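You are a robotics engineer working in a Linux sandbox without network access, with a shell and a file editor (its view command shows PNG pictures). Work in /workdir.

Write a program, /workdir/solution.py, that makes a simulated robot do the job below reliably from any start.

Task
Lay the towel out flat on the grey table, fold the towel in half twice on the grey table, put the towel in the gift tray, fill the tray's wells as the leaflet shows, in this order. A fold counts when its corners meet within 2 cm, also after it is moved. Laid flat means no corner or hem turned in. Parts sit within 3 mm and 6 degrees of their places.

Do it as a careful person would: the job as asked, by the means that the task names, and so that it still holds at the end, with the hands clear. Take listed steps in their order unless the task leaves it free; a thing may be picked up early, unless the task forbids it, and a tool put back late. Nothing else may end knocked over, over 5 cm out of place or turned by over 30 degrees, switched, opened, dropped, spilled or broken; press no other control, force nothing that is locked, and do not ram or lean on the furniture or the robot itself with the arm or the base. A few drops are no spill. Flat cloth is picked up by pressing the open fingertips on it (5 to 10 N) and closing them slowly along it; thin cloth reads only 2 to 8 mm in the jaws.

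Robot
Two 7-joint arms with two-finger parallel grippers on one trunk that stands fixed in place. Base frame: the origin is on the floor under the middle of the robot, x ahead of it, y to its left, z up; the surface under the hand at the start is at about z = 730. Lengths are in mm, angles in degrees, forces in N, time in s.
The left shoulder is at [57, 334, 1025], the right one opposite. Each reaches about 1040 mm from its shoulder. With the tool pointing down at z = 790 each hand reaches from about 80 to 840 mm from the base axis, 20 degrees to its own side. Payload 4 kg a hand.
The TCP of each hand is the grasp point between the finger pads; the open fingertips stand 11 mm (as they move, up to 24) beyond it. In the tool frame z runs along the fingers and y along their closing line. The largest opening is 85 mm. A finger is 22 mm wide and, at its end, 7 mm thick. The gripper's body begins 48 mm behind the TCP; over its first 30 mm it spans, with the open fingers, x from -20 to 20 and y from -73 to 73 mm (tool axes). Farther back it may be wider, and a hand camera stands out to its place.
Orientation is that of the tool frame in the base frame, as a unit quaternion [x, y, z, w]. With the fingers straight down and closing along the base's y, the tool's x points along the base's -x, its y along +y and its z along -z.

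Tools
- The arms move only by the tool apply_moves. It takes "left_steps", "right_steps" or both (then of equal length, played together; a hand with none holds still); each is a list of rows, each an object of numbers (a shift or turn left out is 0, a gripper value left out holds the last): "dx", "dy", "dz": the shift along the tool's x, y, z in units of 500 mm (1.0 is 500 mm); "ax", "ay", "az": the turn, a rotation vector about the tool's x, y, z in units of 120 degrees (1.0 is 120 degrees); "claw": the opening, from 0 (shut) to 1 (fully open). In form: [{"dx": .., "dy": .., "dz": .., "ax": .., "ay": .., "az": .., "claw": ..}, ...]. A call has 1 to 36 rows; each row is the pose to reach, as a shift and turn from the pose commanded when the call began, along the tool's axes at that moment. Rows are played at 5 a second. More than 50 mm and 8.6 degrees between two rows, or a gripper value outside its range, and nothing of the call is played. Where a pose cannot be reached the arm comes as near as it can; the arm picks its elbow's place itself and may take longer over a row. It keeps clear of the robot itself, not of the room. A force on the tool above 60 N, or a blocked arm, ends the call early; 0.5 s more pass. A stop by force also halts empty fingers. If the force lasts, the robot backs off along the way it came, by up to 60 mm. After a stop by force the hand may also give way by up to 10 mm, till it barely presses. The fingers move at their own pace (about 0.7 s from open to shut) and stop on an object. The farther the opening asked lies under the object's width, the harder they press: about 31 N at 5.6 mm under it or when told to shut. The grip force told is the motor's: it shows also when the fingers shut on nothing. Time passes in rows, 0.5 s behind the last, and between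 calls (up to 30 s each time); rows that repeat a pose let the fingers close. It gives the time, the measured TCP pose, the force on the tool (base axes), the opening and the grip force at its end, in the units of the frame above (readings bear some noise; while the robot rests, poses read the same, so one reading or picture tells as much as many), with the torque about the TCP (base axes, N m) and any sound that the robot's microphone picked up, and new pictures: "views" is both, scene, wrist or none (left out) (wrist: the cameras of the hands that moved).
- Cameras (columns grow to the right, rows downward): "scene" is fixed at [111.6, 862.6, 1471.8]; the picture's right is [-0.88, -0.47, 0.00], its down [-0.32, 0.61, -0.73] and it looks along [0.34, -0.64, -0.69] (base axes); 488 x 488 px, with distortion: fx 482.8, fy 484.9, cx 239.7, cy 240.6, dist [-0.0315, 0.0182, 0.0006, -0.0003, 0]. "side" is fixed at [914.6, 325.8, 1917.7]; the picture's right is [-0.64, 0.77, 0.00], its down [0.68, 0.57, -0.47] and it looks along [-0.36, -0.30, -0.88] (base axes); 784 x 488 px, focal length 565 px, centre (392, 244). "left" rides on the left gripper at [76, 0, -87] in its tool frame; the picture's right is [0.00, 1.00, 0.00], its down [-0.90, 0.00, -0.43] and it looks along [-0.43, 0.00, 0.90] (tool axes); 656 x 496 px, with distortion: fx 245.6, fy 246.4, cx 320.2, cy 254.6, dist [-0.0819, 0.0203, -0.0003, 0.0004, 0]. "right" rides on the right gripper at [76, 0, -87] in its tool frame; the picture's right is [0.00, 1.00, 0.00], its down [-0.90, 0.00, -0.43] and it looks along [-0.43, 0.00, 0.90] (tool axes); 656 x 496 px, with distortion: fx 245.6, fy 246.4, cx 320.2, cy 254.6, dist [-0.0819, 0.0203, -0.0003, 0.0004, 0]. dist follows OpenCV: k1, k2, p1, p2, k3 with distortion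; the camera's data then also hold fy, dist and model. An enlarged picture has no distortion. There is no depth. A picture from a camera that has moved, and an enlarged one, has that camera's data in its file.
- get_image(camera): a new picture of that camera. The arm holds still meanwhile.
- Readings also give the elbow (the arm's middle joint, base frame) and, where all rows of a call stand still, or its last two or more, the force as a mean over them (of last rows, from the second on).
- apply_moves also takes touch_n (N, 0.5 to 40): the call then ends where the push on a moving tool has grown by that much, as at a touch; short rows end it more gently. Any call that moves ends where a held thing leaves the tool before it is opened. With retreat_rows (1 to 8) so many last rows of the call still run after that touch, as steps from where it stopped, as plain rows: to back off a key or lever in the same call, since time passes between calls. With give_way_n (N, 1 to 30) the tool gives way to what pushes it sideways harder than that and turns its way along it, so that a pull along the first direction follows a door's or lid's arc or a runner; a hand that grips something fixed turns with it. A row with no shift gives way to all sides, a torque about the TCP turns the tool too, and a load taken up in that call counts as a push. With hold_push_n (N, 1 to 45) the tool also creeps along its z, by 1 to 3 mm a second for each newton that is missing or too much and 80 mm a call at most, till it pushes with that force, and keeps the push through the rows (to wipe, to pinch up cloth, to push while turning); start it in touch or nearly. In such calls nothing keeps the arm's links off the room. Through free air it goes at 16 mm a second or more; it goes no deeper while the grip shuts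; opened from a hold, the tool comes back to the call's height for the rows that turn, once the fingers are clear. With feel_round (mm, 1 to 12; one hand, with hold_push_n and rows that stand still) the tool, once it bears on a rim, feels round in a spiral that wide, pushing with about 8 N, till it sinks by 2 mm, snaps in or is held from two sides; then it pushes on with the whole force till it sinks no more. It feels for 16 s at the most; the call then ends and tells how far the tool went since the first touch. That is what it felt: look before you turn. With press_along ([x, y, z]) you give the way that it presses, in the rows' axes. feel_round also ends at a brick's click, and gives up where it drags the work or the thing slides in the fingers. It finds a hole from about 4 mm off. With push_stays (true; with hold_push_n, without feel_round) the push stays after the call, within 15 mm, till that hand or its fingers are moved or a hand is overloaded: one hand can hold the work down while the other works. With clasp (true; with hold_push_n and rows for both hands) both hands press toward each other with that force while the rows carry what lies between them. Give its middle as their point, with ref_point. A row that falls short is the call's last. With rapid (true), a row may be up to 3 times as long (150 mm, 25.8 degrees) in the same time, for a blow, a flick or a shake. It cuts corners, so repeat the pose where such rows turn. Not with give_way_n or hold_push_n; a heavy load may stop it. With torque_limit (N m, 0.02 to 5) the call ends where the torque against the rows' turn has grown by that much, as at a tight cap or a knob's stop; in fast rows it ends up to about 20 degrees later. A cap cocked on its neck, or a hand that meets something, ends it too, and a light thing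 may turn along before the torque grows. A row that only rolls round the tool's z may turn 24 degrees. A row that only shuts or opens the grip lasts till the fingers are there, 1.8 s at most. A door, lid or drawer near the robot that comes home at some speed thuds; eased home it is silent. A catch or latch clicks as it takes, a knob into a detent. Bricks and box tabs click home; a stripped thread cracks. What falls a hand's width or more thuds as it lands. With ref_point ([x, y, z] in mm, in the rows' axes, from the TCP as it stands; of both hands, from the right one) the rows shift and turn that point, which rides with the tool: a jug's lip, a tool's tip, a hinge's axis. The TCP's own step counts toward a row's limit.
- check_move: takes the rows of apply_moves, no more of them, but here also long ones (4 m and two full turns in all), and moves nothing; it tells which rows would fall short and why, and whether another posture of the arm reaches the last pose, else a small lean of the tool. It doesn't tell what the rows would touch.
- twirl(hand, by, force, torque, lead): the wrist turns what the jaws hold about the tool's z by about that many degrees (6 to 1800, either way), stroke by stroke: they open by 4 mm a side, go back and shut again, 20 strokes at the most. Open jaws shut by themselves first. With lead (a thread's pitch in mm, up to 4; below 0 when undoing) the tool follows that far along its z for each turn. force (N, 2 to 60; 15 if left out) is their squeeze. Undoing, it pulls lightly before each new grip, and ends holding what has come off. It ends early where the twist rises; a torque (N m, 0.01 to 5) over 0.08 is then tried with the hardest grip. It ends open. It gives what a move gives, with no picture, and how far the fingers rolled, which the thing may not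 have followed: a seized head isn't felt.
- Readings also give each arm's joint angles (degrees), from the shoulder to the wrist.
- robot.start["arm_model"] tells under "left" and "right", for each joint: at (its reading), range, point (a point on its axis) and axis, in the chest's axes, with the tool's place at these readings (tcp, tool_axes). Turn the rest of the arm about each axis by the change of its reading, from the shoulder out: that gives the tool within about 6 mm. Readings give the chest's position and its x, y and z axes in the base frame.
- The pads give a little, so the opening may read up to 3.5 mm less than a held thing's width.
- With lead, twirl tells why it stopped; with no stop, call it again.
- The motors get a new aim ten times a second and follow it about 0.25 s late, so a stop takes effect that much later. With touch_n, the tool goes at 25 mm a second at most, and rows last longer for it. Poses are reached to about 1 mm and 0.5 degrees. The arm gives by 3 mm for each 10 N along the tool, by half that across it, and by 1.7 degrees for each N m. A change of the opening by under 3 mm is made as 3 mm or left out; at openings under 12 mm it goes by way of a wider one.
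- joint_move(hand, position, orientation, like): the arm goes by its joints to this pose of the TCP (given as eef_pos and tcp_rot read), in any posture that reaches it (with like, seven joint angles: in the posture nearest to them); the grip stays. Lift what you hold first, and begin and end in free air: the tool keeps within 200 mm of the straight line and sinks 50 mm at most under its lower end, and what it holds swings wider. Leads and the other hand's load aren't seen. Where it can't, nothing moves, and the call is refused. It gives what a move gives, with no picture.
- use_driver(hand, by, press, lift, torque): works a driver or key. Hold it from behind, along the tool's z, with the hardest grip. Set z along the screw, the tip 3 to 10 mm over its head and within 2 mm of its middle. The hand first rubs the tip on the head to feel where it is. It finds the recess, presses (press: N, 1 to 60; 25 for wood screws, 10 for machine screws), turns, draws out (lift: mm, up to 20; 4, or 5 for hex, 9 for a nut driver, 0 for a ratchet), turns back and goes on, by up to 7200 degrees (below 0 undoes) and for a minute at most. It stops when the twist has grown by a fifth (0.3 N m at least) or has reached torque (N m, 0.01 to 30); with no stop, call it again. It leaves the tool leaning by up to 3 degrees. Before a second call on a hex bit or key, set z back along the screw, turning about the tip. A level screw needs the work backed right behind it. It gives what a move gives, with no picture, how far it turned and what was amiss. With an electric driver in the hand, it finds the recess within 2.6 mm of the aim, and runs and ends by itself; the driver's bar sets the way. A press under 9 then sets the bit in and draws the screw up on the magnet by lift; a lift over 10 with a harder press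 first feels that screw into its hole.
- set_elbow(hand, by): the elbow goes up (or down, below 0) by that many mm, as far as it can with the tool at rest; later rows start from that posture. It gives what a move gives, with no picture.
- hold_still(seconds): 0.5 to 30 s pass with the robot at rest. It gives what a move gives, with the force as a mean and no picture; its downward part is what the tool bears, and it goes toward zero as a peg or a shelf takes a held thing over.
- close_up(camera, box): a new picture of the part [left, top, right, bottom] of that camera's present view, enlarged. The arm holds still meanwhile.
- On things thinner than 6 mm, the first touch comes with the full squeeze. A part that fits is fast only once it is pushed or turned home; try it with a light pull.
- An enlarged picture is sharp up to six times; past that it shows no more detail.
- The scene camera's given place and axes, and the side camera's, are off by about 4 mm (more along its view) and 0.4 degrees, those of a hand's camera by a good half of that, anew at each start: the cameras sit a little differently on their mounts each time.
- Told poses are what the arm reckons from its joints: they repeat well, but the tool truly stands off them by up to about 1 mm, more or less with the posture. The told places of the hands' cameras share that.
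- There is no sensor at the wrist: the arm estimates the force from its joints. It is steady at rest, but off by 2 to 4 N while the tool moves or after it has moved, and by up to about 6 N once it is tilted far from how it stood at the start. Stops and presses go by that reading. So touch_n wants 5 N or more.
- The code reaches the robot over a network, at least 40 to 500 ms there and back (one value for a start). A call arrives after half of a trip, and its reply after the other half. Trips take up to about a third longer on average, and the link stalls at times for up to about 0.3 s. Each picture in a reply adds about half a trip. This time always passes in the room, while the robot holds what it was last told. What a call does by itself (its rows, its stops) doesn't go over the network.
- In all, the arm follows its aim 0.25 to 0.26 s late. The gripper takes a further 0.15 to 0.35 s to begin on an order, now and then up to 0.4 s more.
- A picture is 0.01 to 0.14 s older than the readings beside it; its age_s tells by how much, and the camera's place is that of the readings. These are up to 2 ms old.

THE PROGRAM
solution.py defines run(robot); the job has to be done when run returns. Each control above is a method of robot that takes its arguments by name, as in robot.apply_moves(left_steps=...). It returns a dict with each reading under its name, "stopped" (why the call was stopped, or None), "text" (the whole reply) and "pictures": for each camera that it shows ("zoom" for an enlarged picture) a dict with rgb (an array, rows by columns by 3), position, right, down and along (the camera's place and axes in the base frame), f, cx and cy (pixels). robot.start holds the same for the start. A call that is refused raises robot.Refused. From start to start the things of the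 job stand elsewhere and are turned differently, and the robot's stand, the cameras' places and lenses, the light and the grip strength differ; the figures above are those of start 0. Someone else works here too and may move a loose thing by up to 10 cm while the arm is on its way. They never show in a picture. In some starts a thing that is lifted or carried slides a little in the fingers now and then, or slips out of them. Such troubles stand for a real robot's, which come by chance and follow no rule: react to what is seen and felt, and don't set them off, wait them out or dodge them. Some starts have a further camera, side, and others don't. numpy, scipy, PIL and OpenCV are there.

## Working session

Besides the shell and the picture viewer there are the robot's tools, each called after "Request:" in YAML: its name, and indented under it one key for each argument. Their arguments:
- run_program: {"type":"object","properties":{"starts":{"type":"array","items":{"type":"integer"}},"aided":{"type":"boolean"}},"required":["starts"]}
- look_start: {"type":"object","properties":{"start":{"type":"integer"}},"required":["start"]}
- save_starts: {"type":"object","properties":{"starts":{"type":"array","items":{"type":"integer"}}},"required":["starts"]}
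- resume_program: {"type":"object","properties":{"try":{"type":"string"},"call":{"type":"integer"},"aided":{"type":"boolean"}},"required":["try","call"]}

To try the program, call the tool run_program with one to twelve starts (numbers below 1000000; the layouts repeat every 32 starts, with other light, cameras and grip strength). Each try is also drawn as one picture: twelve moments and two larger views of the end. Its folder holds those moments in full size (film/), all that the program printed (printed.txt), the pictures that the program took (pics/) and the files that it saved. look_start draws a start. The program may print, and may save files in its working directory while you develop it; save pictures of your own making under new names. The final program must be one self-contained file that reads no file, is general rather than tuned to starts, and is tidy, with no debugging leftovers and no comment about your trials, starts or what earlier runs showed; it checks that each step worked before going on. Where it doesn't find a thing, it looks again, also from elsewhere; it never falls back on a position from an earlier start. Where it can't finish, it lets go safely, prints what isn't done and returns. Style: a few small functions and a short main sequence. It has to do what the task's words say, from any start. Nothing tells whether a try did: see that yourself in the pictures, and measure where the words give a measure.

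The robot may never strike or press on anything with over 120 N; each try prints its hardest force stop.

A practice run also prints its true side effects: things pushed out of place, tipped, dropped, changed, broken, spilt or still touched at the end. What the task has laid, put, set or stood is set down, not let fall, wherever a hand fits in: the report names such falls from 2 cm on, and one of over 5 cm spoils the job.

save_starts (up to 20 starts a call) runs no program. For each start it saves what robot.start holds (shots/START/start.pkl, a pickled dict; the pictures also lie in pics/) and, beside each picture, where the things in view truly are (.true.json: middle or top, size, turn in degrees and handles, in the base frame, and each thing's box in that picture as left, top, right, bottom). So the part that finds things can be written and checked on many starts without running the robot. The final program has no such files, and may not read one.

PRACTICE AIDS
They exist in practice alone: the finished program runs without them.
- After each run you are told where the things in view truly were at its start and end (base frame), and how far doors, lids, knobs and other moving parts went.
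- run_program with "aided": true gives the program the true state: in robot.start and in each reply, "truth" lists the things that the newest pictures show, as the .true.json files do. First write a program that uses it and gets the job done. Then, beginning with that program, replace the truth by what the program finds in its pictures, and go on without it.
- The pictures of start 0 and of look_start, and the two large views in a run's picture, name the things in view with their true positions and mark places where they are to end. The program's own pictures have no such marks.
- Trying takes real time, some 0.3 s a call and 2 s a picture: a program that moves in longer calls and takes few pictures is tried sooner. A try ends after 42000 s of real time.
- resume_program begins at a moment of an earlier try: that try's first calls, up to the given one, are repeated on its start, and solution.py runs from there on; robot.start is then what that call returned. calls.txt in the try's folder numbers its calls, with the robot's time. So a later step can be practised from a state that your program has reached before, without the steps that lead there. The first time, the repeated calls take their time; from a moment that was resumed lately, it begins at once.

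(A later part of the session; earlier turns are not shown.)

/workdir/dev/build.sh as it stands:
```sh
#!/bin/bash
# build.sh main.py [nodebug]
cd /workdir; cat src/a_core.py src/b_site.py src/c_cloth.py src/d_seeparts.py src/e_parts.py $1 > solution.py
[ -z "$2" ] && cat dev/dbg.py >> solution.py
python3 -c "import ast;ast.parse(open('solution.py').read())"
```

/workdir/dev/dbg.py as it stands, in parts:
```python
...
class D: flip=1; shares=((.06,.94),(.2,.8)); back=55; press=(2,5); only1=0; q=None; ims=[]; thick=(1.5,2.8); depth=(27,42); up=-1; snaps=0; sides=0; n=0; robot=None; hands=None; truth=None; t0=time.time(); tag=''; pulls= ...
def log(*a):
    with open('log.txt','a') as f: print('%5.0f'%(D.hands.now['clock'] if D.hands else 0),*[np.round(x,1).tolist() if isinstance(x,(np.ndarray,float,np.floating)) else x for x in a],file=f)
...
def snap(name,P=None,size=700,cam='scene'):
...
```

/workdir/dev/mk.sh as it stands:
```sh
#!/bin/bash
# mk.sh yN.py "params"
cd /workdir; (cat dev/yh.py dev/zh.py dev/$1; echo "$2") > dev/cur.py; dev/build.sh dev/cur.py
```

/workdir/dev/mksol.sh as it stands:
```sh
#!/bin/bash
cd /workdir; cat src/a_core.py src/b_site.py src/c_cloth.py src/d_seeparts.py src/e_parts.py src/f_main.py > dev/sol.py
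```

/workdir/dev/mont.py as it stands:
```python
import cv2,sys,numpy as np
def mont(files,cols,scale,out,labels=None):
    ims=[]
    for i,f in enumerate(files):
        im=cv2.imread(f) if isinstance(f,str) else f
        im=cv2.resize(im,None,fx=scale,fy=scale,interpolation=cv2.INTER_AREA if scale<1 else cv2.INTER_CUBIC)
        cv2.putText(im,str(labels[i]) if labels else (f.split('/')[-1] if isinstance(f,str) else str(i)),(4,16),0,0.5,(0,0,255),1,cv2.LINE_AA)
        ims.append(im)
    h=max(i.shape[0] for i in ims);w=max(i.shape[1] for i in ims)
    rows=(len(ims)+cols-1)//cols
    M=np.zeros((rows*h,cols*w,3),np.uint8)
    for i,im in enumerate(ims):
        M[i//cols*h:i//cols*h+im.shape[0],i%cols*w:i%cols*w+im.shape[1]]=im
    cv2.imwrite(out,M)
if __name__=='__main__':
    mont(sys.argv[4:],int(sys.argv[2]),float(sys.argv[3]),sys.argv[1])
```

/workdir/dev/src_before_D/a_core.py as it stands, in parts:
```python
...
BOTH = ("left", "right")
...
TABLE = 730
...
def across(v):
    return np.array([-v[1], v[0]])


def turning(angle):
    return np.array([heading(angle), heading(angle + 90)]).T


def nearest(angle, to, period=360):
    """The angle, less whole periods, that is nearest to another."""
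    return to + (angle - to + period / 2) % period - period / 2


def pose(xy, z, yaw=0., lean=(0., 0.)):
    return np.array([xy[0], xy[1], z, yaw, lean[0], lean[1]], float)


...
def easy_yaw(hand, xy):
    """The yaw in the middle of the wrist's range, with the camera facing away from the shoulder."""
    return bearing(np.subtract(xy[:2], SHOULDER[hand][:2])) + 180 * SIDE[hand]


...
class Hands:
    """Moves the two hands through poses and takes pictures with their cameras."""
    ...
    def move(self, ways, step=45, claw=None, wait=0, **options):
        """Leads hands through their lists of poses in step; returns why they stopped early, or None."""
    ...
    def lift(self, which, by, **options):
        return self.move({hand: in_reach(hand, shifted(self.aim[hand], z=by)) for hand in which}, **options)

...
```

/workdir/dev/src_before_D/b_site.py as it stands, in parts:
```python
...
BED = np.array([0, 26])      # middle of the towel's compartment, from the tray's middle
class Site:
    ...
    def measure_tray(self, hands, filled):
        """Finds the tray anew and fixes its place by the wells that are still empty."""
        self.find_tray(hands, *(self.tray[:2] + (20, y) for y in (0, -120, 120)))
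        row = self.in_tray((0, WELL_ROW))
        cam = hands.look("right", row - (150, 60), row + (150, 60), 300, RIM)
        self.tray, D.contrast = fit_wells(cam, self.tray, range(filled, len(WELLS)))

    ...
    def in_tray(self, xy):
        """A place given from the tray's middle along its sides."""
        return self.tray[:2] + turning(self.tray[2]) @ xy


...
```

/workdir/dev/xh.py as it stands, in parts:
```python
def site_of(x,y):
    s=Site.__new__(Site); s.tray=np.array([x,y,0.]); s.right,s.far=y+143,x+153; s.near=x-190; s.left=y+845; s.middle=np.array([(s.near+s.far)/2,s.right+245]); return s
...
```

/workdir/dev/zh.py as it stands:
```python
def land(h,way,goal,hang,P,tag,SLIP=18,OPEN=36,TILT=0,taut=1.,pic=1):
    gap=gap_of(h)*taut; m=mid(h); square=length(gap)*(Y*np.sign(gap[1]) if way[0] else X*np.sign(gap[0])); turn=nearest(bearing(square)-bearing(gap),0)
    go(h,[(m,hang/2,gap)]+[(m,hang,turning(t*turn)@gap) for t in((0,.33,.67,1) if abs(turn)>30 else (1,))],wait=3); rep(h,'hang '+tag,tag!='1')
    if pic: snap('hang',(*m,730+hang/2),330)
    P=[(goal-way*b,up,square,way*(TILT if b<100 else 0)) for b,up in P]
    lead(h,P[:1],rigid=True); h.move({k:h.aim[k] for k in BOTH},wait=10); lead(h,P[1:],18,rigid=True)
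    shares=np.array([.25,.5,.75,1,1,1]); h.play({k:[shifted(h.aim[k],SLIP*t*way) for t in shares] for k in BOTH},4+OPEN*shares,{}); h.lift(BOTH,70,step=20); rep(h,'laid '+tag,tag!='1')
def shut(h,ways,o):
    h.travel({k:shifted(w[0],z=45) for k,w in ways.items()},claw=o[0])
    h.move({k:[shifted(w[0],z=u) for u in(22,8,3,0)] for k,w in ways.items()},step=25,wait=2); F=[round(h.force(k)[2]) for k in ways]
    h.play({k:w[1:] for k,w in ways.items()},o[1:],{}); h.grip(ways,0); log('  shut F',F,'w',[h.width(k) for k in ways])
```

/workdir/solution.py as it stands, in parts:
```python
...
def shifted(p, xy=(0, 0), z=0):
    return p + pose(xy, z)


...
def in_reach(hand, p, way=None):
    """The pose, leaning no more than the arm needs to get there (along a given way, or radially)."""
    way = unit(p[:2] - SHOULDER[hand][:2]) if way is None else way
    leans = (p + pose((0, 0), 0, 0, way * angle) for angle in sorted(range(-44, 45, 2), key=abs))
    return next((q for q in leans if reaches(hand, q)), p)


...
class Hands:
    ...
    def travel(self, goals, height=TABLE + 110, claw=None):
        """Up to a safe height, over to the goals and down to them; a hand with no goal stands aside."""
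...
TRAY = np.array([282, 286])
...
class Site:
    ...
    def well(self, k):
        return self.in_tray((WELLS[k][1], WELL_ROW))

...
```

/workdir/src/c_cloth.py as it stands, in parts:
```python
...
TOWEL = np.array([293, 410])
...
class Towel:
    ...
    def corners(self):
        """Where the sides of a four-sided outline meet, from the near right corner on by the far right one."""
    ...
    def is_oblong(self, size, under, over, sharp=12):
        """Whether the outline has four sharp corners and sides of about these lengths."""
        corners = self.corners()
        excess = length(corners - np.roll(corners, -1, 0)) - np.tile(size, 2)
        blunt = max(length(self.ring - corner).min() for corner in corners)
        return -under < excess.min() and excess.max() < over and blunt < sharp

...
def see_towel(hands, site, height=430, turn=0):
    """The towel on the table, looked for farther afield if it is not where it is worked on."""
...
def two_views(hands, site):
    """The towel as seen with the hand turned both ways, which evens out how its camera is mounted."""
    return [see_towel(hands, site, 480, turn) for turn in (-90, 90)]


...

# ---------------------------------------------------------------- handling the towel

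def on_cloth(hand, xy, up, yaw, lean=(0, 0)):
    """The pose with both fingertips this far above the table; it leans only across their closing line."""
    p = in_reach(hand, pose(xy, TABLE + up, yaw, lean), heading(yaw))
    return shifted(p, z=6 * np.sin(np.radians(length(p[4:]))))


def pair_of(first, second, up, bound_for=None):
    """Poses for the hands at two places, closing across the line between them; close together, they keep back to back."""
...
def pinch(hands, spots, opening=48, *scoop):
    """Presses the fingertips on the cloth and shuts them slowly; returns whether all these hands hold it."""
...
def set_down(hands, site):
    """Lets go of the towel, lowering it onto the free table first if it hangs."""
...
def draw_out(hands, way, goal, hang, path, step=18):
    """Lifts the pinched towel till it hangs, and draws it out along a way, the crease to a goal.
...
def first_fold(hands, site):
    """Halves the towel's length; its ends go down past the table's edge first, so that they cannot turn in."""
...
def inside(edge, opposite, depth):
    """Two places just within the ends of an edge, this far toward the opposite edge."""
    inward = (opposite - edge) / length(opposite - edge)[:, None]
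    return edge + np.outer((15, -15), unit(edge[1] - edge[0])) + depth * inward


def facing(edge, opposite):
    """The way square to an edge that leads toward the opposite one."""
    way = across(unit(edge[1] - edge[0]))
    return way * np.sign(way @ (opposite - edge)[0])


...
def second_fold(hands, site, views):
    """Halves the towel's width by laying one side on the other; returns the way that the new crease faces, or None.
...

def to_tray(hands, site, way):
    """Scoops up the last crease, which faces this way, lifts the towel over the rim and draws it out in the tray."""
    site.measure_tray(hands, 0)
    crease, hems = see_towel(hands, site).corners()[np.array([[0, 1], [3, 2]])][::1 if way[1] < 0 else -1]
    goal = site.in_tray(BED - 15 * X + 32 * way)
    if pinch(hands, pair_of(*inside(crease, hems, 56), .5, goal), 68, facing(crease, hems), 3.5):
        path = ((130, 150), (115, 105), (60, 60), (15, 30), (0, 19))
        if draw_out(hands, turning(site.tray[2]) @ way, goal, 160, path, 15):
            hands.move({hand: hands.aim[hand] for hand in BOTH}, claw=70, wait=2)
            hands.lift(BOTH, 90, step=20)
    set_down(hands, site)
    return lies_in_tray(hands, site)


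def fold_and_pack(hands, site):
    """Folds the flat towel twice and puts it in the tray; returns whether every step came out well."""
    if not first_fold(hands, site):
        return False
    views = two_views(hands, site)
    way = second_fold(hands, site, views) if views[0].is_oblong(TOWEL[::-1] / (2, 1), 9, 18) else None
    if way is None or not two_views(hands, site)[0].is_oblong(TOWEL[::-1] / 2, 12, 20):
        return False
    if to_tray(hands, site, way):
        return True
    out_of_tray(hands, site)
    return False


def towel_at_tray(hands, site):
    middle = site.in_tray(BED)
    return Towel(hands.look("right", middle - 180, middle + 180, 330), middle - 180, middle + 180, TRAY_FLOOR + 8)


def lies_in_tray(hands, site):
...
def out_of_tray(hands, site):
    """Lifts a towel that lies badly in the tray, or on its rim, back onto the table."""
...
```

View /workdir/dev/m.png

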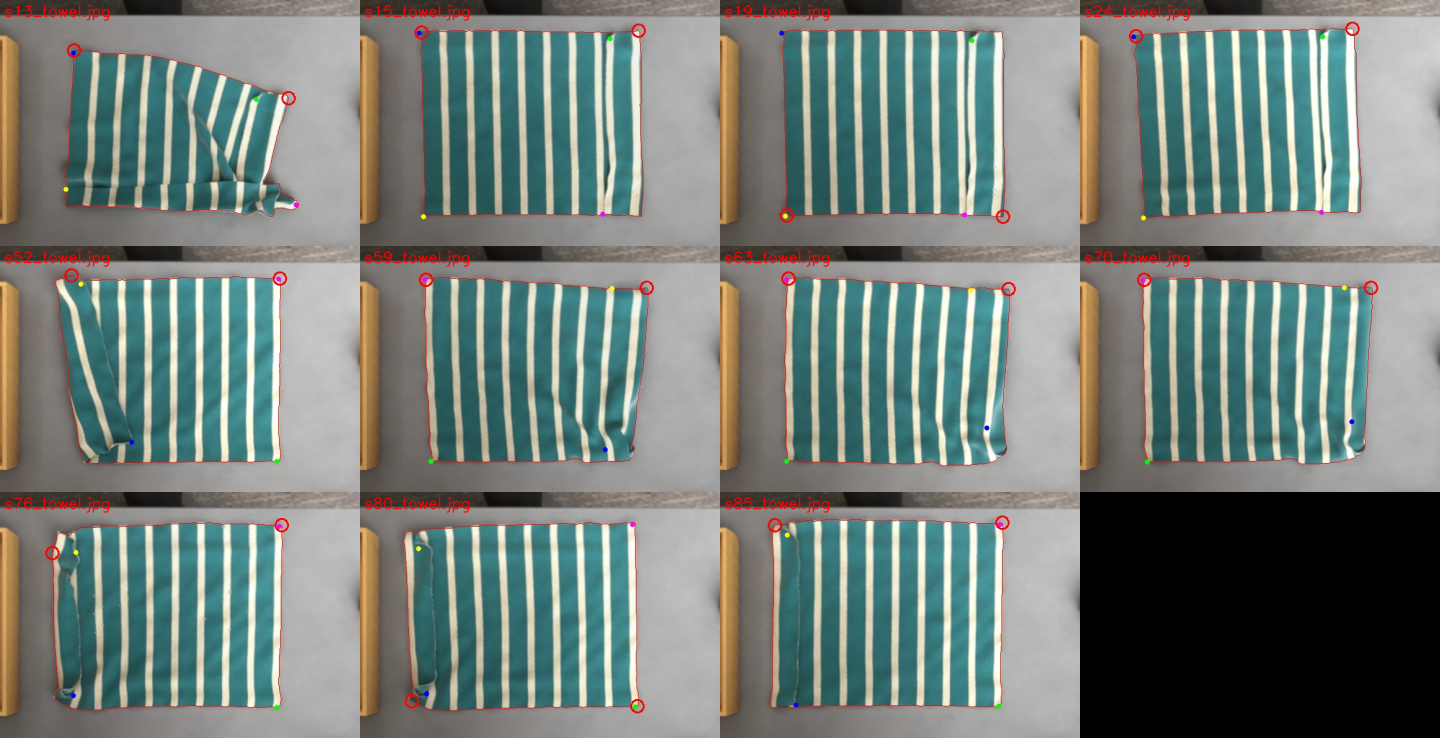

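```bash
cd /workdir; python3 dev/mont.py dev/m.png 4 0.62 $(for n in 21 23 25 26 28 39 42 46; do echo runs/084_start26/s${n}_towel.jpg; done); python3 - <<'E'
import glob,re,collections
# passes per flatten in earlier batches
for r in sorted(set(d.split('/')[1][:3] for d in glob.glob('runs/*_start*'))):
    ds=glob.glob('runs/%s_start*'%r)
    if len(ds)<4: continue
    o=[]
    for d in sorted(ds,key=lambda d:int(d.split('start')[1])):
        try: L=open(d+'/log.txt').read().split('\n')
        except: continue
        n=0;seq=[]
        for l in L:
            if ' hem ' in l: n+=1
            if 'views' in l and n: seq.append(n); n=0
        if n: seq.append(-n)
        o.append('%s:%s'%(d.split('start')[1],','.join(map(str,seq))))
    print(r,' '.join(o))
E
```

```text
016 
017 1: 2: 11: 12: 17: 19:
018 1: 2: 4: 12: 17: 19:
026 1: 2: 11: 12: 17: 19:
028 2: 9: 11: 12: 17: 19:
034 2: 9: 11: 12: 17: 19:
049 0: 2: 9: 11: 15: 23:
050 0:-14 6:-9 12:-11 13:-13 15:-23 19:-12
084 5:7,29,24 7:13,-40 10:3 14:4,4,31 16:3,10 18:4,4,9 20:3,17 21:3,1,27 22:8,2,2 24:4,4 26:3,-40 28:13,17,14
```

View /workdir/dev/m.png

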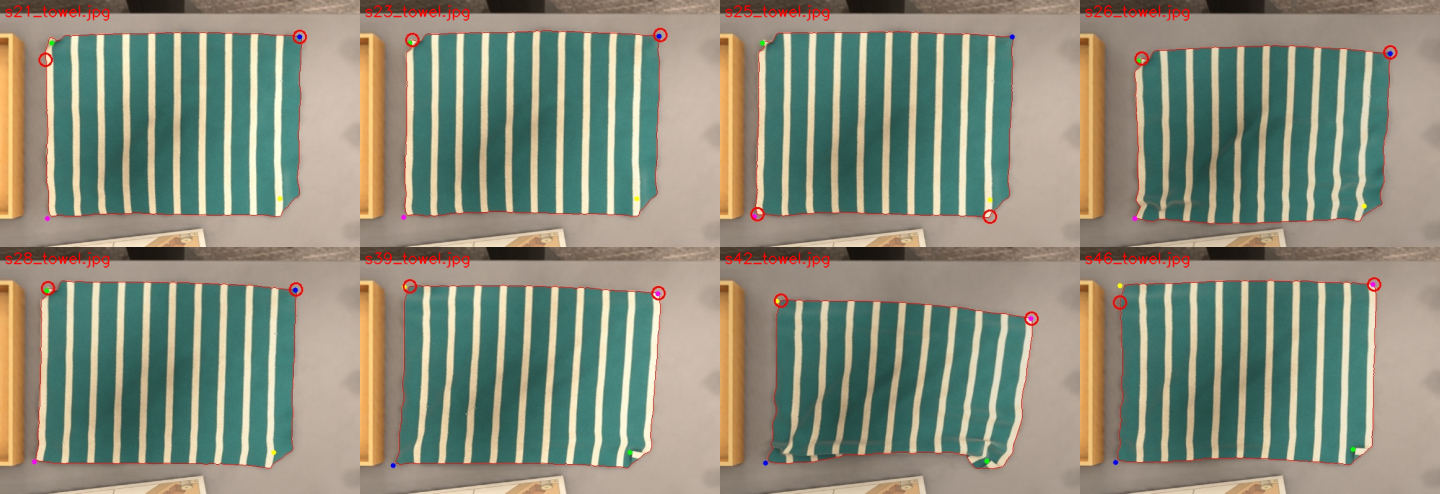

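```bash
cd /workdir; grep -n "" runs/112_start6/calls.txt | sed -n 160,172p; cat > dev/z13.py <<'E'
def run(robot):
    h=Hands(robot); site=site_of(*SITE); D.folding=1; D.snaps=1; way=-Y
    crease,hems=np.array([[326,-47],[535,-49.]]),np.array([[329,101],[537,99.]])
    xy=(inside(crease,hems,56)*np.array([[.5+OFF],[.5-OFF]])).sum(0); goal=site.in_tray(BED+32*way-OFF*180*X)
    p=on_cloth('right',xy,.5,nearest(0,easy_yaw('right',xy),180))
    pinch(h,{'right':p},68,facing(crease,hems),3.5)
    h.move({'right':[pose(xy,TABLE+80,p[3]),pose(xy,TABLE+HANG,p[3])]},step=25,wait=3); snap('hang',(*xy,800),330)
    P=[pose(goal-way*b,TABLE+u,p[3]) for b,u in PATH]
    h.move({'right':P[:1]},step=25,wait=10); h.move({'right':P[1:]},step=15); h.move({'right':P[-1]},claw=70,wait=2); h.lift(['right'],90,step=20)
    lies_in_tray(h,site)
SITE=(425,-375);OFF=0;HANG=190;PATH=((150, 185), (130, 130), (60, 60), (15, 30), (0, 19))
E
dev/mk.sh z13.py ""
```

```text
160:160 409.3 s apply_moves
161:161 409.7 s close_up
162:162 413.9 s apply_moves
163:163 414.3 s get_image
164:164 417.3 s apply_moves
165:165 417.8 s close_up
166:166 420.8 s apply_moves
167:167 421.2 s close_up
168:168 428.3 s apply_moves
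169:169 430.5 s apply_moves
170:170 434.8 s apply_moves
171:171 436.6 s apply_moves
172:172 437.7 s apply_moves
```

Request:
resume_program:
  try: "112_start6"
  call: 167
  aided: true

```text
start 6: the program ran to its end; ended at 458 s after 16 calls; force stops 0; side effects: none; picture: runs/113_start6/film.png
truly, at the start (base frame, mm): towel middle [497.0, -68.0, 756.0], its own corners [[511.0, 44.0, 731.0], [452.0, -47.0, 731.0], [393.0, -111.0, 743.0], [596.0, -40.0, 731.0]], 21% lying open; grey table top [565.0, -45.0, 730.0], turned -90.0 degrees; gift tray top [425.0, -349.0, 735.0], turned -90.0 degrees; cedar block middle [326.0, 319.0, 752.0], turned -8.0 degrees; cedar block middle [380.0, 304.0, 752.0], turned 8.0 degrees; soap bar middle [298.0, 372.0, 752.0], turned 112.0 degrees; teal mending spool middle [658.0, 248.0, 753.0], turned 84.0 degrees; yellow mending spool middle [512.0, 356.0, 753.0], turned -8.0 degrees; cream mending spool middle [717.0, 111.0, 753.0], turned 107.0 degrees; gift tray leaflet middle [734.0, -264.0, 863.0], turned -79.0 degrees; gift tray middle [425.0, -375.0, 745.0], turned -90.0 degrees
truly, at the end (base frame, mm): towel middle [422.0, -349.0, 742.0], its own corners [[336.0, -269.0, 736.0], [333.0, -332.0, 736.0], [327.0, -286.0, 739.0], [335.0, -269.0, 737.0]], 25% lying open; grey table top [565.0, -45.0, 730.0], turned -90.0 degrees; gift tray top [425.0, -349.0, 735.0], turned -90.0 degrees; cedar block middle [391.0, 387.0, 752.0], turned 3.0 degrees; cedar block middle [570.0, 417.0, 752.0], turned 23.0 degrees; soap bar middle [298.0, 372.0, 752.0], turned 112.0 degrees; teal mending spool middle [658.0, 248.0, 753.0], turned 84.0 degrees; yellow mending spool middle [512.0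, 356.0, 753.0], turned -8.0 degrees; cream mending spool middle [717.0, 111.0, 753.0], turned 107.0 degrees; gift tray middle [425.0, -375.0, 745.0], turned -90.0 degrees; stretcher middle [480.0, -632.0, 747.0], turned 0.0 degrees; gift tray leaflet middle [734.0, -264.0, 863.0], turned -79.0 degrees; hand wheel middle [300.0, -660.0, 761.0], turned 90.0 degrees; loom beam middle [474.0, -690.0, 743.0], turned -90.0 degrees
```

```bash
cd /workdir; d=$(ls -d runs/* | tail -1); cat $d/log.txt;  python3 dev/mont.py dev/m.png 3 1 $d/s0*.jpg
```

```text
  435   pinch r(431,7) lean 0 w 8.5 F 5
  439   hang z [69, 75, 90, 72]
  456 s02_towel #15 share 0.25 sides [202, 162, 187, 175] blunt 22 open 0.25 -6,3 2,20 0,-43 3,20 max 63
  456   in tray True [[147.2, 193.8], [100.0, 77.0]]
  456   C tray 336,-269,6 333,-332,6 327,-286,9 335,-269,7 w 68.4 85.1
  456 END real 261
```

View /workdir/dev/m.png

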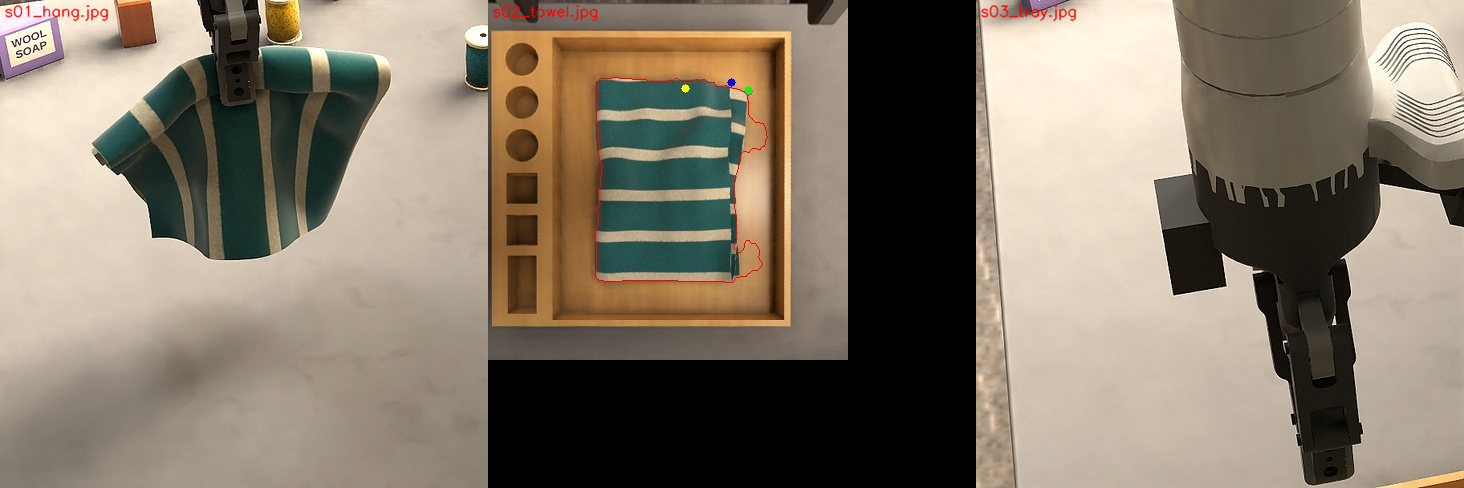

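```bash
cd /workdir; dev/mk.sh z13.py "PATH=((185,170),(185,128),(110,125),(70,85),(15,30),(0,19))"; sed -i "s/D.snaps=1; way=-Y/D.snaps=0; way=-Y/; s/; snap('hang',(\*xy,800),330)//" solution.py dev/z13.py
```

```text
(no output)
```

Request:
resume_program:
  try: "112_start6"
  call: 167
  aided: true

```text
start 6: the program ran to its end; ended at 457 s after 14 calls; force stops 0; side effects: none; picture: runs/114_start6/film.png
truly, at the start (base frame, mm): towel middle [497.0, -68.0, 756.0], its own corners [[511.0, 44.0, 731.0], [452.0, -47.0, 731.0], [393.0, -111.0, 743.0], [596.0, -40.0, 731.0]], 21% lying open; grey table top [565.0, -45.0, 730.0], turned -90.0 degrees; gift tray top [425.0, -349.0, 735.0], turned -90.0 degrees; cedar block middle [326.0, 319.0, 752.0], turned -8.0 degrees; cedar block middle [380.0, 304.0, 752.0], turned 8.0 degrees; soap bar middle [298.0, 372.0, 752.0], turned 112.0 degrees; teal mending spool middle [658.0, 248.0, 753.0], turned 84.0 degrees; yellow mending spool middle [512.0, 356.0, 753.0], turned -8.0 degrees; cream mending spool middle [717.0, 111.0, 753.0], turned 107.0 degrees; gift tray leaflet middle [734.0, -264.0, 863.0], turned -79.0 degrees; gift tray middle [425.0, -375.0, 745.0], turned -90.0 degrees
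truly, at the end (base frame, mm): towel middle [423.0, -349.0, 741.0], its own corners [[332.0, -268.0, 738.0], [332.0, -272.0, 736.0], [326.0, -287.0, 745.0], [335.0, -268.0, 740.0]], 25% lying open; grey table top [565.0, -45.0, 730.0], turned -90.0 degrees; gift tray top [425.0, -349.0, 735.0], turned -90.0 degrees; cedar block middle [391.0, 387.0, 752.0], turned 3.0 degrees; cedar block middle [570.0, 417.0, 752.0], turned 23.0 degrees; soap bar middle [298.0, 372.0, 752.0], turned 112.0 degrees; teal mending spool middle [658.0, 248.0, 753.0], turned 84.0 degrees; yellow mending spool middle [512.0, 356.0, 753.0], turned -8.0 degrees; cream mending spool middle [717.0, 111.0, 753.0], turned 107.0 degrees; gift tray middle [425.0, -375.0, 745.0], turned -90.0 degrees; stretcher middle [480.0, -632.0, 747.0], turned 0.0 degrees; gift tray leaflet middle [734.0, -264.0, 863.0], turned -79.0 degrees; hand wheel middle [300.0, -660.0, 761.0], turned 90.0 degrees; loom beam middle [474.0, -690.0, 743.0], turned -90.0 degrees
```

```bash
cd /workdir; d=$(ls -d runs/* | tail -1); cat $d/log.txt; dev/mk.sh z13.py "PATH=((185,170),(185,128),(110,125),(70,85),(15,30),(0,19));OFF=.08"
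```

```text
  435   pinch r(431,7) lean 0 w 7.9 F 4
  455 s01_towel #13 share 0.25 sides [201, 167, 191, 176] blunt 22 open 0.25 -5,-13 4,6 1,6 1,2 max 21
  455   in tray True [[149.6, 198.9], [103.0, 78.0]]
  455   C tray 332,-268,8 332,-272,6 326,-287,15 335,-268,10 w 68.4 85.1
  455 END real 129
```

Request:
resume_program:
  try: "112_start6"
  call: 167
  aided: true

```text
start 6: the program ran to its end; ended at 458 s after 14 calls; force stops 0; side effects: none; picture: runs/115_start6/film.png
truly, at the start (base frame, mm): towel middle [497.0, -68.0, 756.0], its own corners [[511.0, 44.0, 731.0], [452.0, -47.0, 731.0], [393.0, -111.0, 743.0], [596.0, -40.0, 731.0]], 21% lying open; grey table top [565.0, -45.0, 730.0], turned -90.0 degrees; gift tray top [425.0, -349.0, 735.0], turned -90.0 degrees; cedar block middle [326.0, 319.0, 752.0], turned -8.0 degrees; cedar block middle [380.0, 304.0, 752.0], turned 8.0 degrees; soap bar middle [298.0, 372.0, 752.0], turned 112.0 degrees; teal mending spool middle [658.0, 248.0, 753.0], turned 84.0 degrees; yellow mending spool middle [512.0, 356.0, 753.0], turned -8.0 degrees; cream mending spool middle [717.0, 111.0, 753.0], turned 107.0 degrees; gift tray leaflet middle [734.0, -264.0, 863.0], turned -79.0 degrees; gift tray middle [425.0, -375.0, 745.0], turned -90.0 degrees
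truly, at the end (base frame, mm): towel middle [419.0, -350.0, 741.0], its own corners [[316.0, -293.0, 740.0], [353.0, -343.0, 737.0], [314.0, -305.0, 765.0], [317.0, -289.0, 745.0]], 25% lying open; grey table top [565.0, -45.0, 730.0], turned -90.0 degrees; gift tray top [425.0, -349.0, 735.0], turned -90.0 degrees; cedar block middle [391.0, 387.0, 752.0], turned 3.0 degrees; cedar block middle [570.0, 417.0, 752.0], turned 23.0 degrees; soap bar middle [298.0, 372.0, 752.0], turned 112.0 degrees; teal mending spool middle [658.0, 248.0, 753.0], turned 84.0 degrees; yellow mending spool middle [512.0, 356.0, 753.0], turned -8.0 degrees; cream mending spool middle [717.0, 111.0, 753.0], turned 107.0 degrees; gift tray middle [425.0, -375.0, 745.0], turned -90.0 degrees; stretcher middle [480.0, -632.0, 747.0], turned 0.0 degrees; gift tray leaflet middle [734.0, -264.0, 863.0], turned -79.0 degrees; hand wheel middle [300.0, -660.0, 761.0], turned 90.0 degrees; loom beam middle [474.0, -690.0, 743.0], turned -90.0 degrees
```

```bash
cd /workdir; d=$(ls -d runs/* | tail -1); cat $d/log.txt;  python3 dev/mont.py dev/m.png 3 1 runs/114_start6/s0*.jpg $d/s0*.jpg
```

```text
  436   pinch r(417,8) lean 0 w 7.9 F 5
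  456 s01_towel #13 share 0.26 sides [202, 177, 218, 143] blunt 21 open 0.25 -11,2 -8,18 -9,14 28,-36 max 65
  456   in tray True [[146.3, 210.3], [117.0, 83.0]]
  456   C tray 316,-293,10 353,-343,7 314,-305,35 317,-289,15 w 68.4 85.1
  456 END real 127
```

View /workdir/dev/m.png

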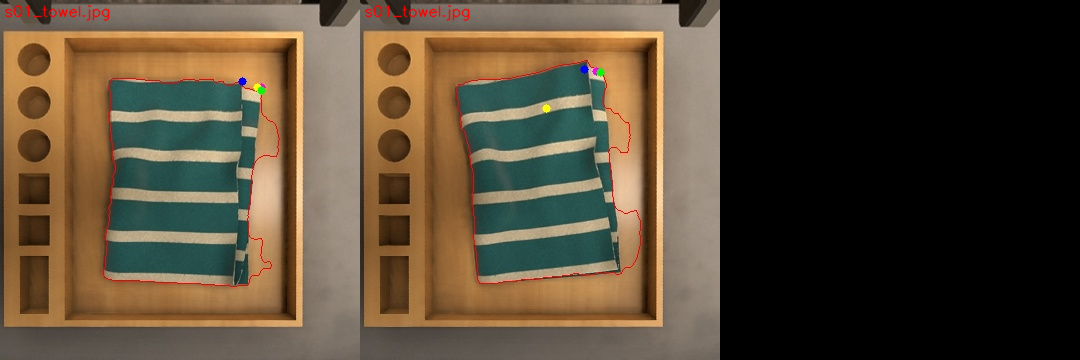

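```bash
cd /workdir; python3 - <<'E'
s=open('src/c_cloth.py').read()
a=s.index('def to_tray('); b=s.index('def fold_and_pack(')
s=s[:a]+'''def to_tray(hands, site, way):
    """Scoops up the last crease, which faces this way, and draws the towel out in the tray, keeping it taut.

    Its hems go down outside a thin wall and are drawn over it, so that they cannot turn in. Where the left hand
    does not reach that far, the towel is laid in crosswise.
    """
    site.measure_tray(hands, 0)
    crease, hems = see_towel(hands, site).corners()[np.array([[0, 1], [3, 2]])][::1 if way[1] < 0 else -1]
    scoop, goal, first = facing(crease, hems), BED - 10 * X + 42 * way, 180 if way[1] < 0 else 133
    if site.tray[1] < -570:
        way = -across(way)
        goal, first = BED + 2 * Y + 22 * way, 180
    if pinch(hands, pair_of(*inside(crease, hems, 56), .5, site.in_tray(goal)), 68, scoop, 3.5):
        path = ((first, 165), (first, 132), (100, 122), (70, 108), (45, 88), (25, 60), (8, 30), (0, 19))
        if draw_out(hands, turning(site.tray[2]) @ way, site.in_tray(goal), 165, path, 15):
            hands.move({hand: hands.aim[hand] for hand in BOTH}, claw=70, wait=2)
            hands.lift(BOTH, 90, step=20)
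    set_down(hands, site)
    return lies_in_tray(hands, site)


'''+s[b:]
open('src/c_cloth.py','w').write(s)
E
cat > dev/z14.py <<'E'
def run(robot):
    h=Hands(robot); site=site_of(*SITE); D.folding=1; D.snaps=0
    log('tray',to_tray(h,site,-Y))
SITE=(425,-375)
E
dev/mk.sh z14.py ""
```

```text
(no output)
```

Request:
resume_program:
  try: "112_start6"
  call: 167
  aided: true

```text
start 6: the program ran to its end; ended at 477 s after 21 calls; force stops 0; side effects: none; picture: runs/116_start6/film.png
truly, at the start (base frame, mm): towel middle [497.0, -68.0, 756.0], its own corners [[511.0, 44.0, 731.0], [452.0, -47.0, 731.0], [393.0, -111.0, 743.0], [596.0, -40.0, 731.0]], 21% lying open; grey table top [565.0, -45.0, 730.0], turned -90.0 degrees; gift tray top [425.0, -349.0, 735.0], turned -90.0 degrees; cedar block middle [326.0, 319.0, 752.0], turned -8.0 degrees; cedar block middle [380.0, 304.0, 752.0], turned 8.0 degrees; soap bar middle [298.0, 372.0, 752.0], turned 112.0 degrees; teal mending spool middle [658.0, 248.0, 753.0], turned 84.0 degrees; yellow mending spool middle [512.0, 356.0, 753.0], turned -8.0 degrees; cream mending spool middle [717.0, 111.0, 753.0], turned 107.0 degrees; gift tray leaflet middle [734.0, -264.0, 863.0], turned -79.0 degrees; gift tray middle [425.0, -375.0, 745.0], turned -90.0 degrees
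truly, at the end (base frame, mm): towel middle [411.0, -364.0, 740.0], its own corners [[319.0, -282.0, 738.0], [324.0, -286.0, 736.0], [320.0, -292.0, 746.0], [326.0, -278.0, 737.0]], 26% lying open; grey table top [565.0, -45.0, 730.0], turned -90.0 degrees; gift tray top [425.0, -349.0, 735.0], turned -90.0 degrees; cedar block middle [391.0, 387.0, 752.0], turned 3.0 degrees; cedar block middle [570.0, 417.0, 752.0], turned 23.0 degrees; soap bar middle [298.0, 372.0, 752.0], turned 112.0 degrees; teal mending spool middle [658.0, 248.0, 753.0], turned 84.0 degrees; yellow mending spool middle [512.0, 356.0, 753.0], turned -8.0 degrees; cream mending spool middle [717.0, 111.0, 753.0], turned 107.0 degrees; gift tray middle [425.0, -375.0, 745.0], turned -90.0 degrees; stretcher middle [480.0, -632.0, 747.0], turned 0.0 degrees; gift tray leaflet middle [734.0, -264.0, 863.0], turned -79.0 degrees; hand wheel middle [300.0, -660.0, 761.0], turned 90.0 degrees; loom beam middle [474.0, -690.0, 743.0], turned -90.0 degrees
```

```bash
cd /workdir; d=$(ls -d runs/* | tail -1); cat $d/log.txt; dev/mk.sh z14.py ""; sed -i 's/site.tray\[1\] < -570/site.tray[1] < -270/' solution.py
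```

```text
  428 tray [425.9, -374.4, -0.0] match 1.57 contrast 1.00
  431 s01_towel #7 share 0.27 sides [209, 149, 210, 156] blunt 5 open 0.26 -2,-7 -1,3 1,6 1,-2 max 15
  449   pinch l(341,5) lean 0 w 8.8 F 4 r(521,7) lean 0 w 7.9 F 6
  461   drawn True 8.5 6.8
  476 s02_towel #20 share 0.25 sides [204, 138, 201, 160] blunt 16 open 0.26 -2,-8 -3,2 4,6 2,-2 max 17
  476   in tray True [[143.9, 200.0], [120.0, 96.0]]
  476   C tray 319,-282,8 324,-286,6 320,-292,16 326,-278,7 w 85.1 84.8
  476 tray True
  476 END real 144
```

Request:
resume_program:
  try: "112_start6"
  call: 167
  aided: true

```text
start 6: the program ran to its end; ended at 472 s after 19 calls; force stops 0; side effects: none; picture: runs/117_start6/film.png
truly, at the start (base frame, mm): towel middle [497.0, -68.0, 756.0], its own corners [[511.0, 44.0, 731.0], [452.0, -47.0, 731.0], [393.0, -111.0, 743.0], [596.0, -40.0, 731.0]], 21% lying open; grey table top [565.0, -45.0, 730.0], turned -90.0 degrees; gift tray top [425.0, -349.0, 735.0], turned -90.0 degrees; cedar block middle [326.0, 319.0, 752.0], turned -8.0 degrees; cedar block middle [380.0, 304.0, 752.0], turned 8.0 degrees; soap bar middle [298.0, 372.0, 752.0], turned 112.0 degrees; teal mending spool middle [658.0, 248.0, 753.0], turned 84.0 degrees; yellow mending spool middle [512.0, 356.0, 753.0], turned -8.0 degrees; cream mending spool middle [717.0, 111.0, 753.0], turned 107.0 degrees; gift tray leaflet middle [734.0, -264.0, 863.0], turned -79.0 degrees; gift tray middle [425.0, -375.0, 745.0], turned -90.0 degrees
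truly, at the end (base frame, mm): towel middle [500.0, -84.0, 742.0], its own corners [[465.0, 2.0, 731.0], [422.0, -15.0, 738.0], [494.0, 15.0, 731.0], [488.0, 7.0, 731.0]], 18% lying open; grey table top [565.0, -45.0, 730.0], turned -90.0 degrees; gift tray top [425.0, -349.0, 735.0], turned -90.0 degrees; cedar block middle [391.0, 387.0, 752.0], turned 3.0 degrees; cedar block middle [570.0, 417.0, 752.0], turned 23.0 degrees; soap bar middle [298.0, 372.0, 752.0], turned 112.0 degrees; teal mending spool middle [658.0, 248.0, 753.0], turned 84.0 degrees; yellow mending spool middle [512.0, 356.0, 753.0], turned -8.0 degrees; cream mending spool middle [717.0, 111.0, 753.0], turned 107.0 degrees; gift tray middle [425.0, -375.0, 745.0], turned -90.0 degrees; stretcher middle [480.0, -632.0, 747.0], turned 0.0 degrees; gift tray leaflet middle [734.0, -264.0, 863.0], turned -79.0 degrees; hand wheel middle [300.0, -660.0, 761.0], turned 90.0 degrees; loom beam middle [474.0, -690.0, 743.0], turned -90.0 degrees
```

```bash
cd /workdir; d=$(ls -d runs/* | tail -1); cat $d/log.txt;  python3 dev/mont.py dev/m.png 2 1 runs/116_start6/s02*.jpg $d/s02*.jpg
```

```text
  428 tray [425.9, -374.4, -0.0] match 1.57 contrast 1.00
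  431 s01_towel #7 share 0.27 sides [210, 149, 210, 156] blunt 5 open 0.26 -2,-7 -1,3 1,6 1,-2 max 15
  449   pinch l(341,5) lean 0 w 8.8 F 4 r(521,7) lean 0 w 7.6 F 5
  455   SHORT l [584, -256, 895, -90, 26, 0] at [478, -23, 895, -90] r [584, -437, 895, -270, 0, 0] at [488, -211, 896, -270] w 26 (row 26: joint 6, 7 at its end (1 is at the shoulder); short by 19.0 mm and 1.0 degrees) right_eef_pos: [488.2, -211.8, 920.4] right_tcp_rot: [0.708, -0.707, -0.004, -0.005] right_contact_force: 
  455   drawn False 6.8 6.5
  457   SHORT l [478, -23, 742, -90, 0, 0] at [480, -20, 855, -89] r [488, -193, 742, -270, 0, 0] at [489, -207, 839, -270] n: row 3 (row 3: joint 7 at its end (1 is at the shoulder); short by 18.0 mm and 1.0 degrees) right_eef_pos: [489.5, -207.3, 863.3] right_tcp_rot: [0.708, -0.707, -0.001, -0.001] right_contact_force: 
  461   SHORT l [480, -20, 925, -89, 6, 0] at [480, -17, 867, -88] r [489, -207, 909, -270, 0, 0] at [489, -210, 861, -270] n: row 1 (row 1: joint 7 at its end (1 is at the shoulder); short by 11.0 mm and 0.0 degrees) right_eef_pos: [489.0, -210.1, 885.9] right_tcp_rot: [-0.706, 0.708, -0.003, -0.001] right_contact_force: 
  470   in tray False 0
  470   C tray 465,2,1 422,-15,8 494,15,1 488,7,1 w 85.1 85.1
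  470 tray False
  470 END real 111[ WARN:0@0.008] global loadsave.cpp:275 findDecoder imread_('runs/117_start6/s02*.jpg'): can't open/read file: check file path/integrity
Traceback (most recent call last):
  File "/workdir/dev/mont.py", line 16, in <module>
    mont(sys.argv[4:],int(sys.argv[2]),float(sys.argv[3]),sys.argv[1])
    ~~~~^^^^^^^^^^^^^^^^^^^^^^^^^^^^^^^^^^^^^^^^^^^^^^^^^^^^^^^^^^^^^^
  File "/workdir/dev/mont.py", line 6, in mont
    im=cv2.resize(im,None,fx=scale,fy=scale,interpolation=cv2.INTER_AREA if scale<1 else cv2.INTER_CUBIC)
cv2.error: OpenCV(4.12.0) /io/opencv/modules/imgproc/src/resize.cpp:4208: error: (-215:Assertion failed) !ssize.empty() in function 'resize'
```

View /workdir/dev/m.png

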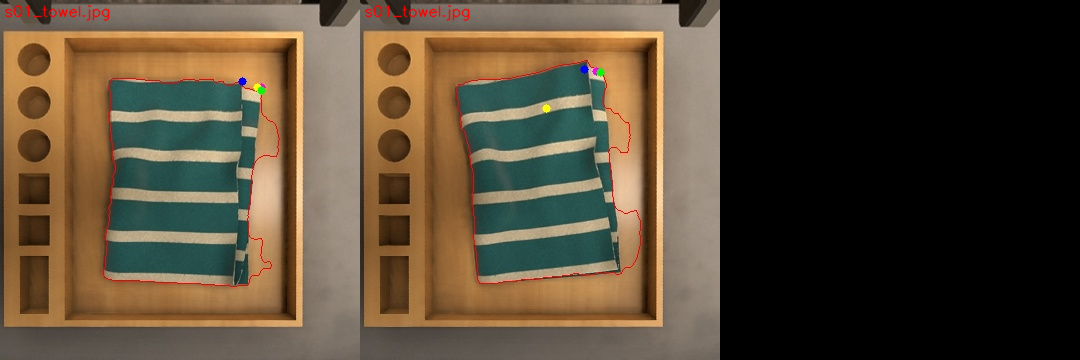

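```bash
cd /workdir; python3 - <<'E'
s=open('src/c_cloth.py').read()
a=s.index('def to_tray('); b=s.index('def towel_at_tray(')
s=s[:a]+'''def slide_tray(hands, site, by):
    """Draws the tray to the left by its wall from inside, or pushes it to the right from outside."""
    site.measure_tray(hands, 0)
    if abs(by) > 20:
        way = np.sign(by) * Y
        start = in_reach("right", pose(site.in_tray(Y * (TRAY[1] / 2 - 3) - 22 * way), TABLE + 16, site.tray[2] - 270))
        hands.travel({"right": shifted(start, z=40)}, claw=70)
        hands.move({"right": [start, shifted(start, by * Y + 8 * way), shifted(start, by * Y)]}, step=8)
        hands.lift(["right"], 70)
        site.tray[1] += by
        site.measure_tray(hands, 0)


def to_tray(hands, site, way):
    """Scoops up the last crease, which faces this way, and draws the towel out in the tray.

    The towel is kept taut as it lands, so that its hems cannot turn in.
    """
    crease, hems = see_towel(hands, site).corners()[np.array([[0, 1], [3, 2]])][::1 if way[1] < 0 else -1]
    goal, first = site.in_tray(BED - 10 * X + 42 * way), 180 if way[1] < 0 else 133
    if pinch(hands, pair_of(*inside(crease, hems, 56), .5, goal), 68, facing(crease, hems), 3.5):
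        path = ((first, 165), (first, 132), (100, 122), (70, 108), (45, 88), (25, 60), (8, 30), (0, 19))
        if draw_out(hands, turning(site.tray[2]) @ way, goal, 165, path, 15):
            hands.move({hand: hands.aim[hand] for hand in BOTH}, claw=70, wait=2)
            hands.lift(BOTH, 90, step=20)
    set_down(hands, site)


def fold_and_pack(hands, site):
    """Folds the flat towel twice and puts it in the tray; returns whether every step came out well."""
    if not first_fold(hands, site):
        return False
    views = two_views(hands, site)
    way = second_fold(hands, site, views) if views[0].is_oblong(TOWEL[::-1] / (2, 1), 9, 18) else None
    if way is None or not two_views(hands, site)[0].is_oblong(TOWEL[::-1] / 2, 12, 20):
        return False
    too_far = max(0, LEFT_HAND_LIMIT - site.tray[1])
    slide_tray(hands, site, too_far)
    to_tray(hands, site, way)
    slide_tray(hands, site, -too_far)
    if lies_in_tray(hands, site):
        return True
    out_of_tray(hands, site)
    return False


'''+s[b:]
s=s.replace('''# ---------------------------------------------------------------- handling the towel
''','''# ---------------------------------------------------------------- handling the towel

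LEFT_HAND_LIMIT = -475       # the left hand works in a tray whose middle is no farther right than this

''').replace("this\n\n\ndef on_cloth","this\n\n\ndef on_cloth")
open('src/c_cloth.py','w').write(s)
E
cat > dev/mkt.sh <<'E'
#!/bin/bash
# towel-only build: mkt.sh attempts passes
cd /workdir; sed "s/, \"filling the wells\": fill_wells//; s/range(8)/range(${1:-3})/" src/f_main.py > dev/cur.py; dev/build.sh dev/cur.py; sed -i "s/for _ in range(40):/for _ in range(${2:-40}):/" solution.py
E
dev/mkt.sh 1 16; grep -n "LEFT_HAND_LIMIT = " -A4 solution.py
```

```text
568:LEFT_HAND_LIMIT = -475       # the left hand works in a tray whose middle is no farther right than this
569-
570-
571-def on_cloth(hand, xy, up, yaw, lean=(0, 0)):
572-    """The pose with both fingertips this far above the table; it leans only across their closing line."""
```

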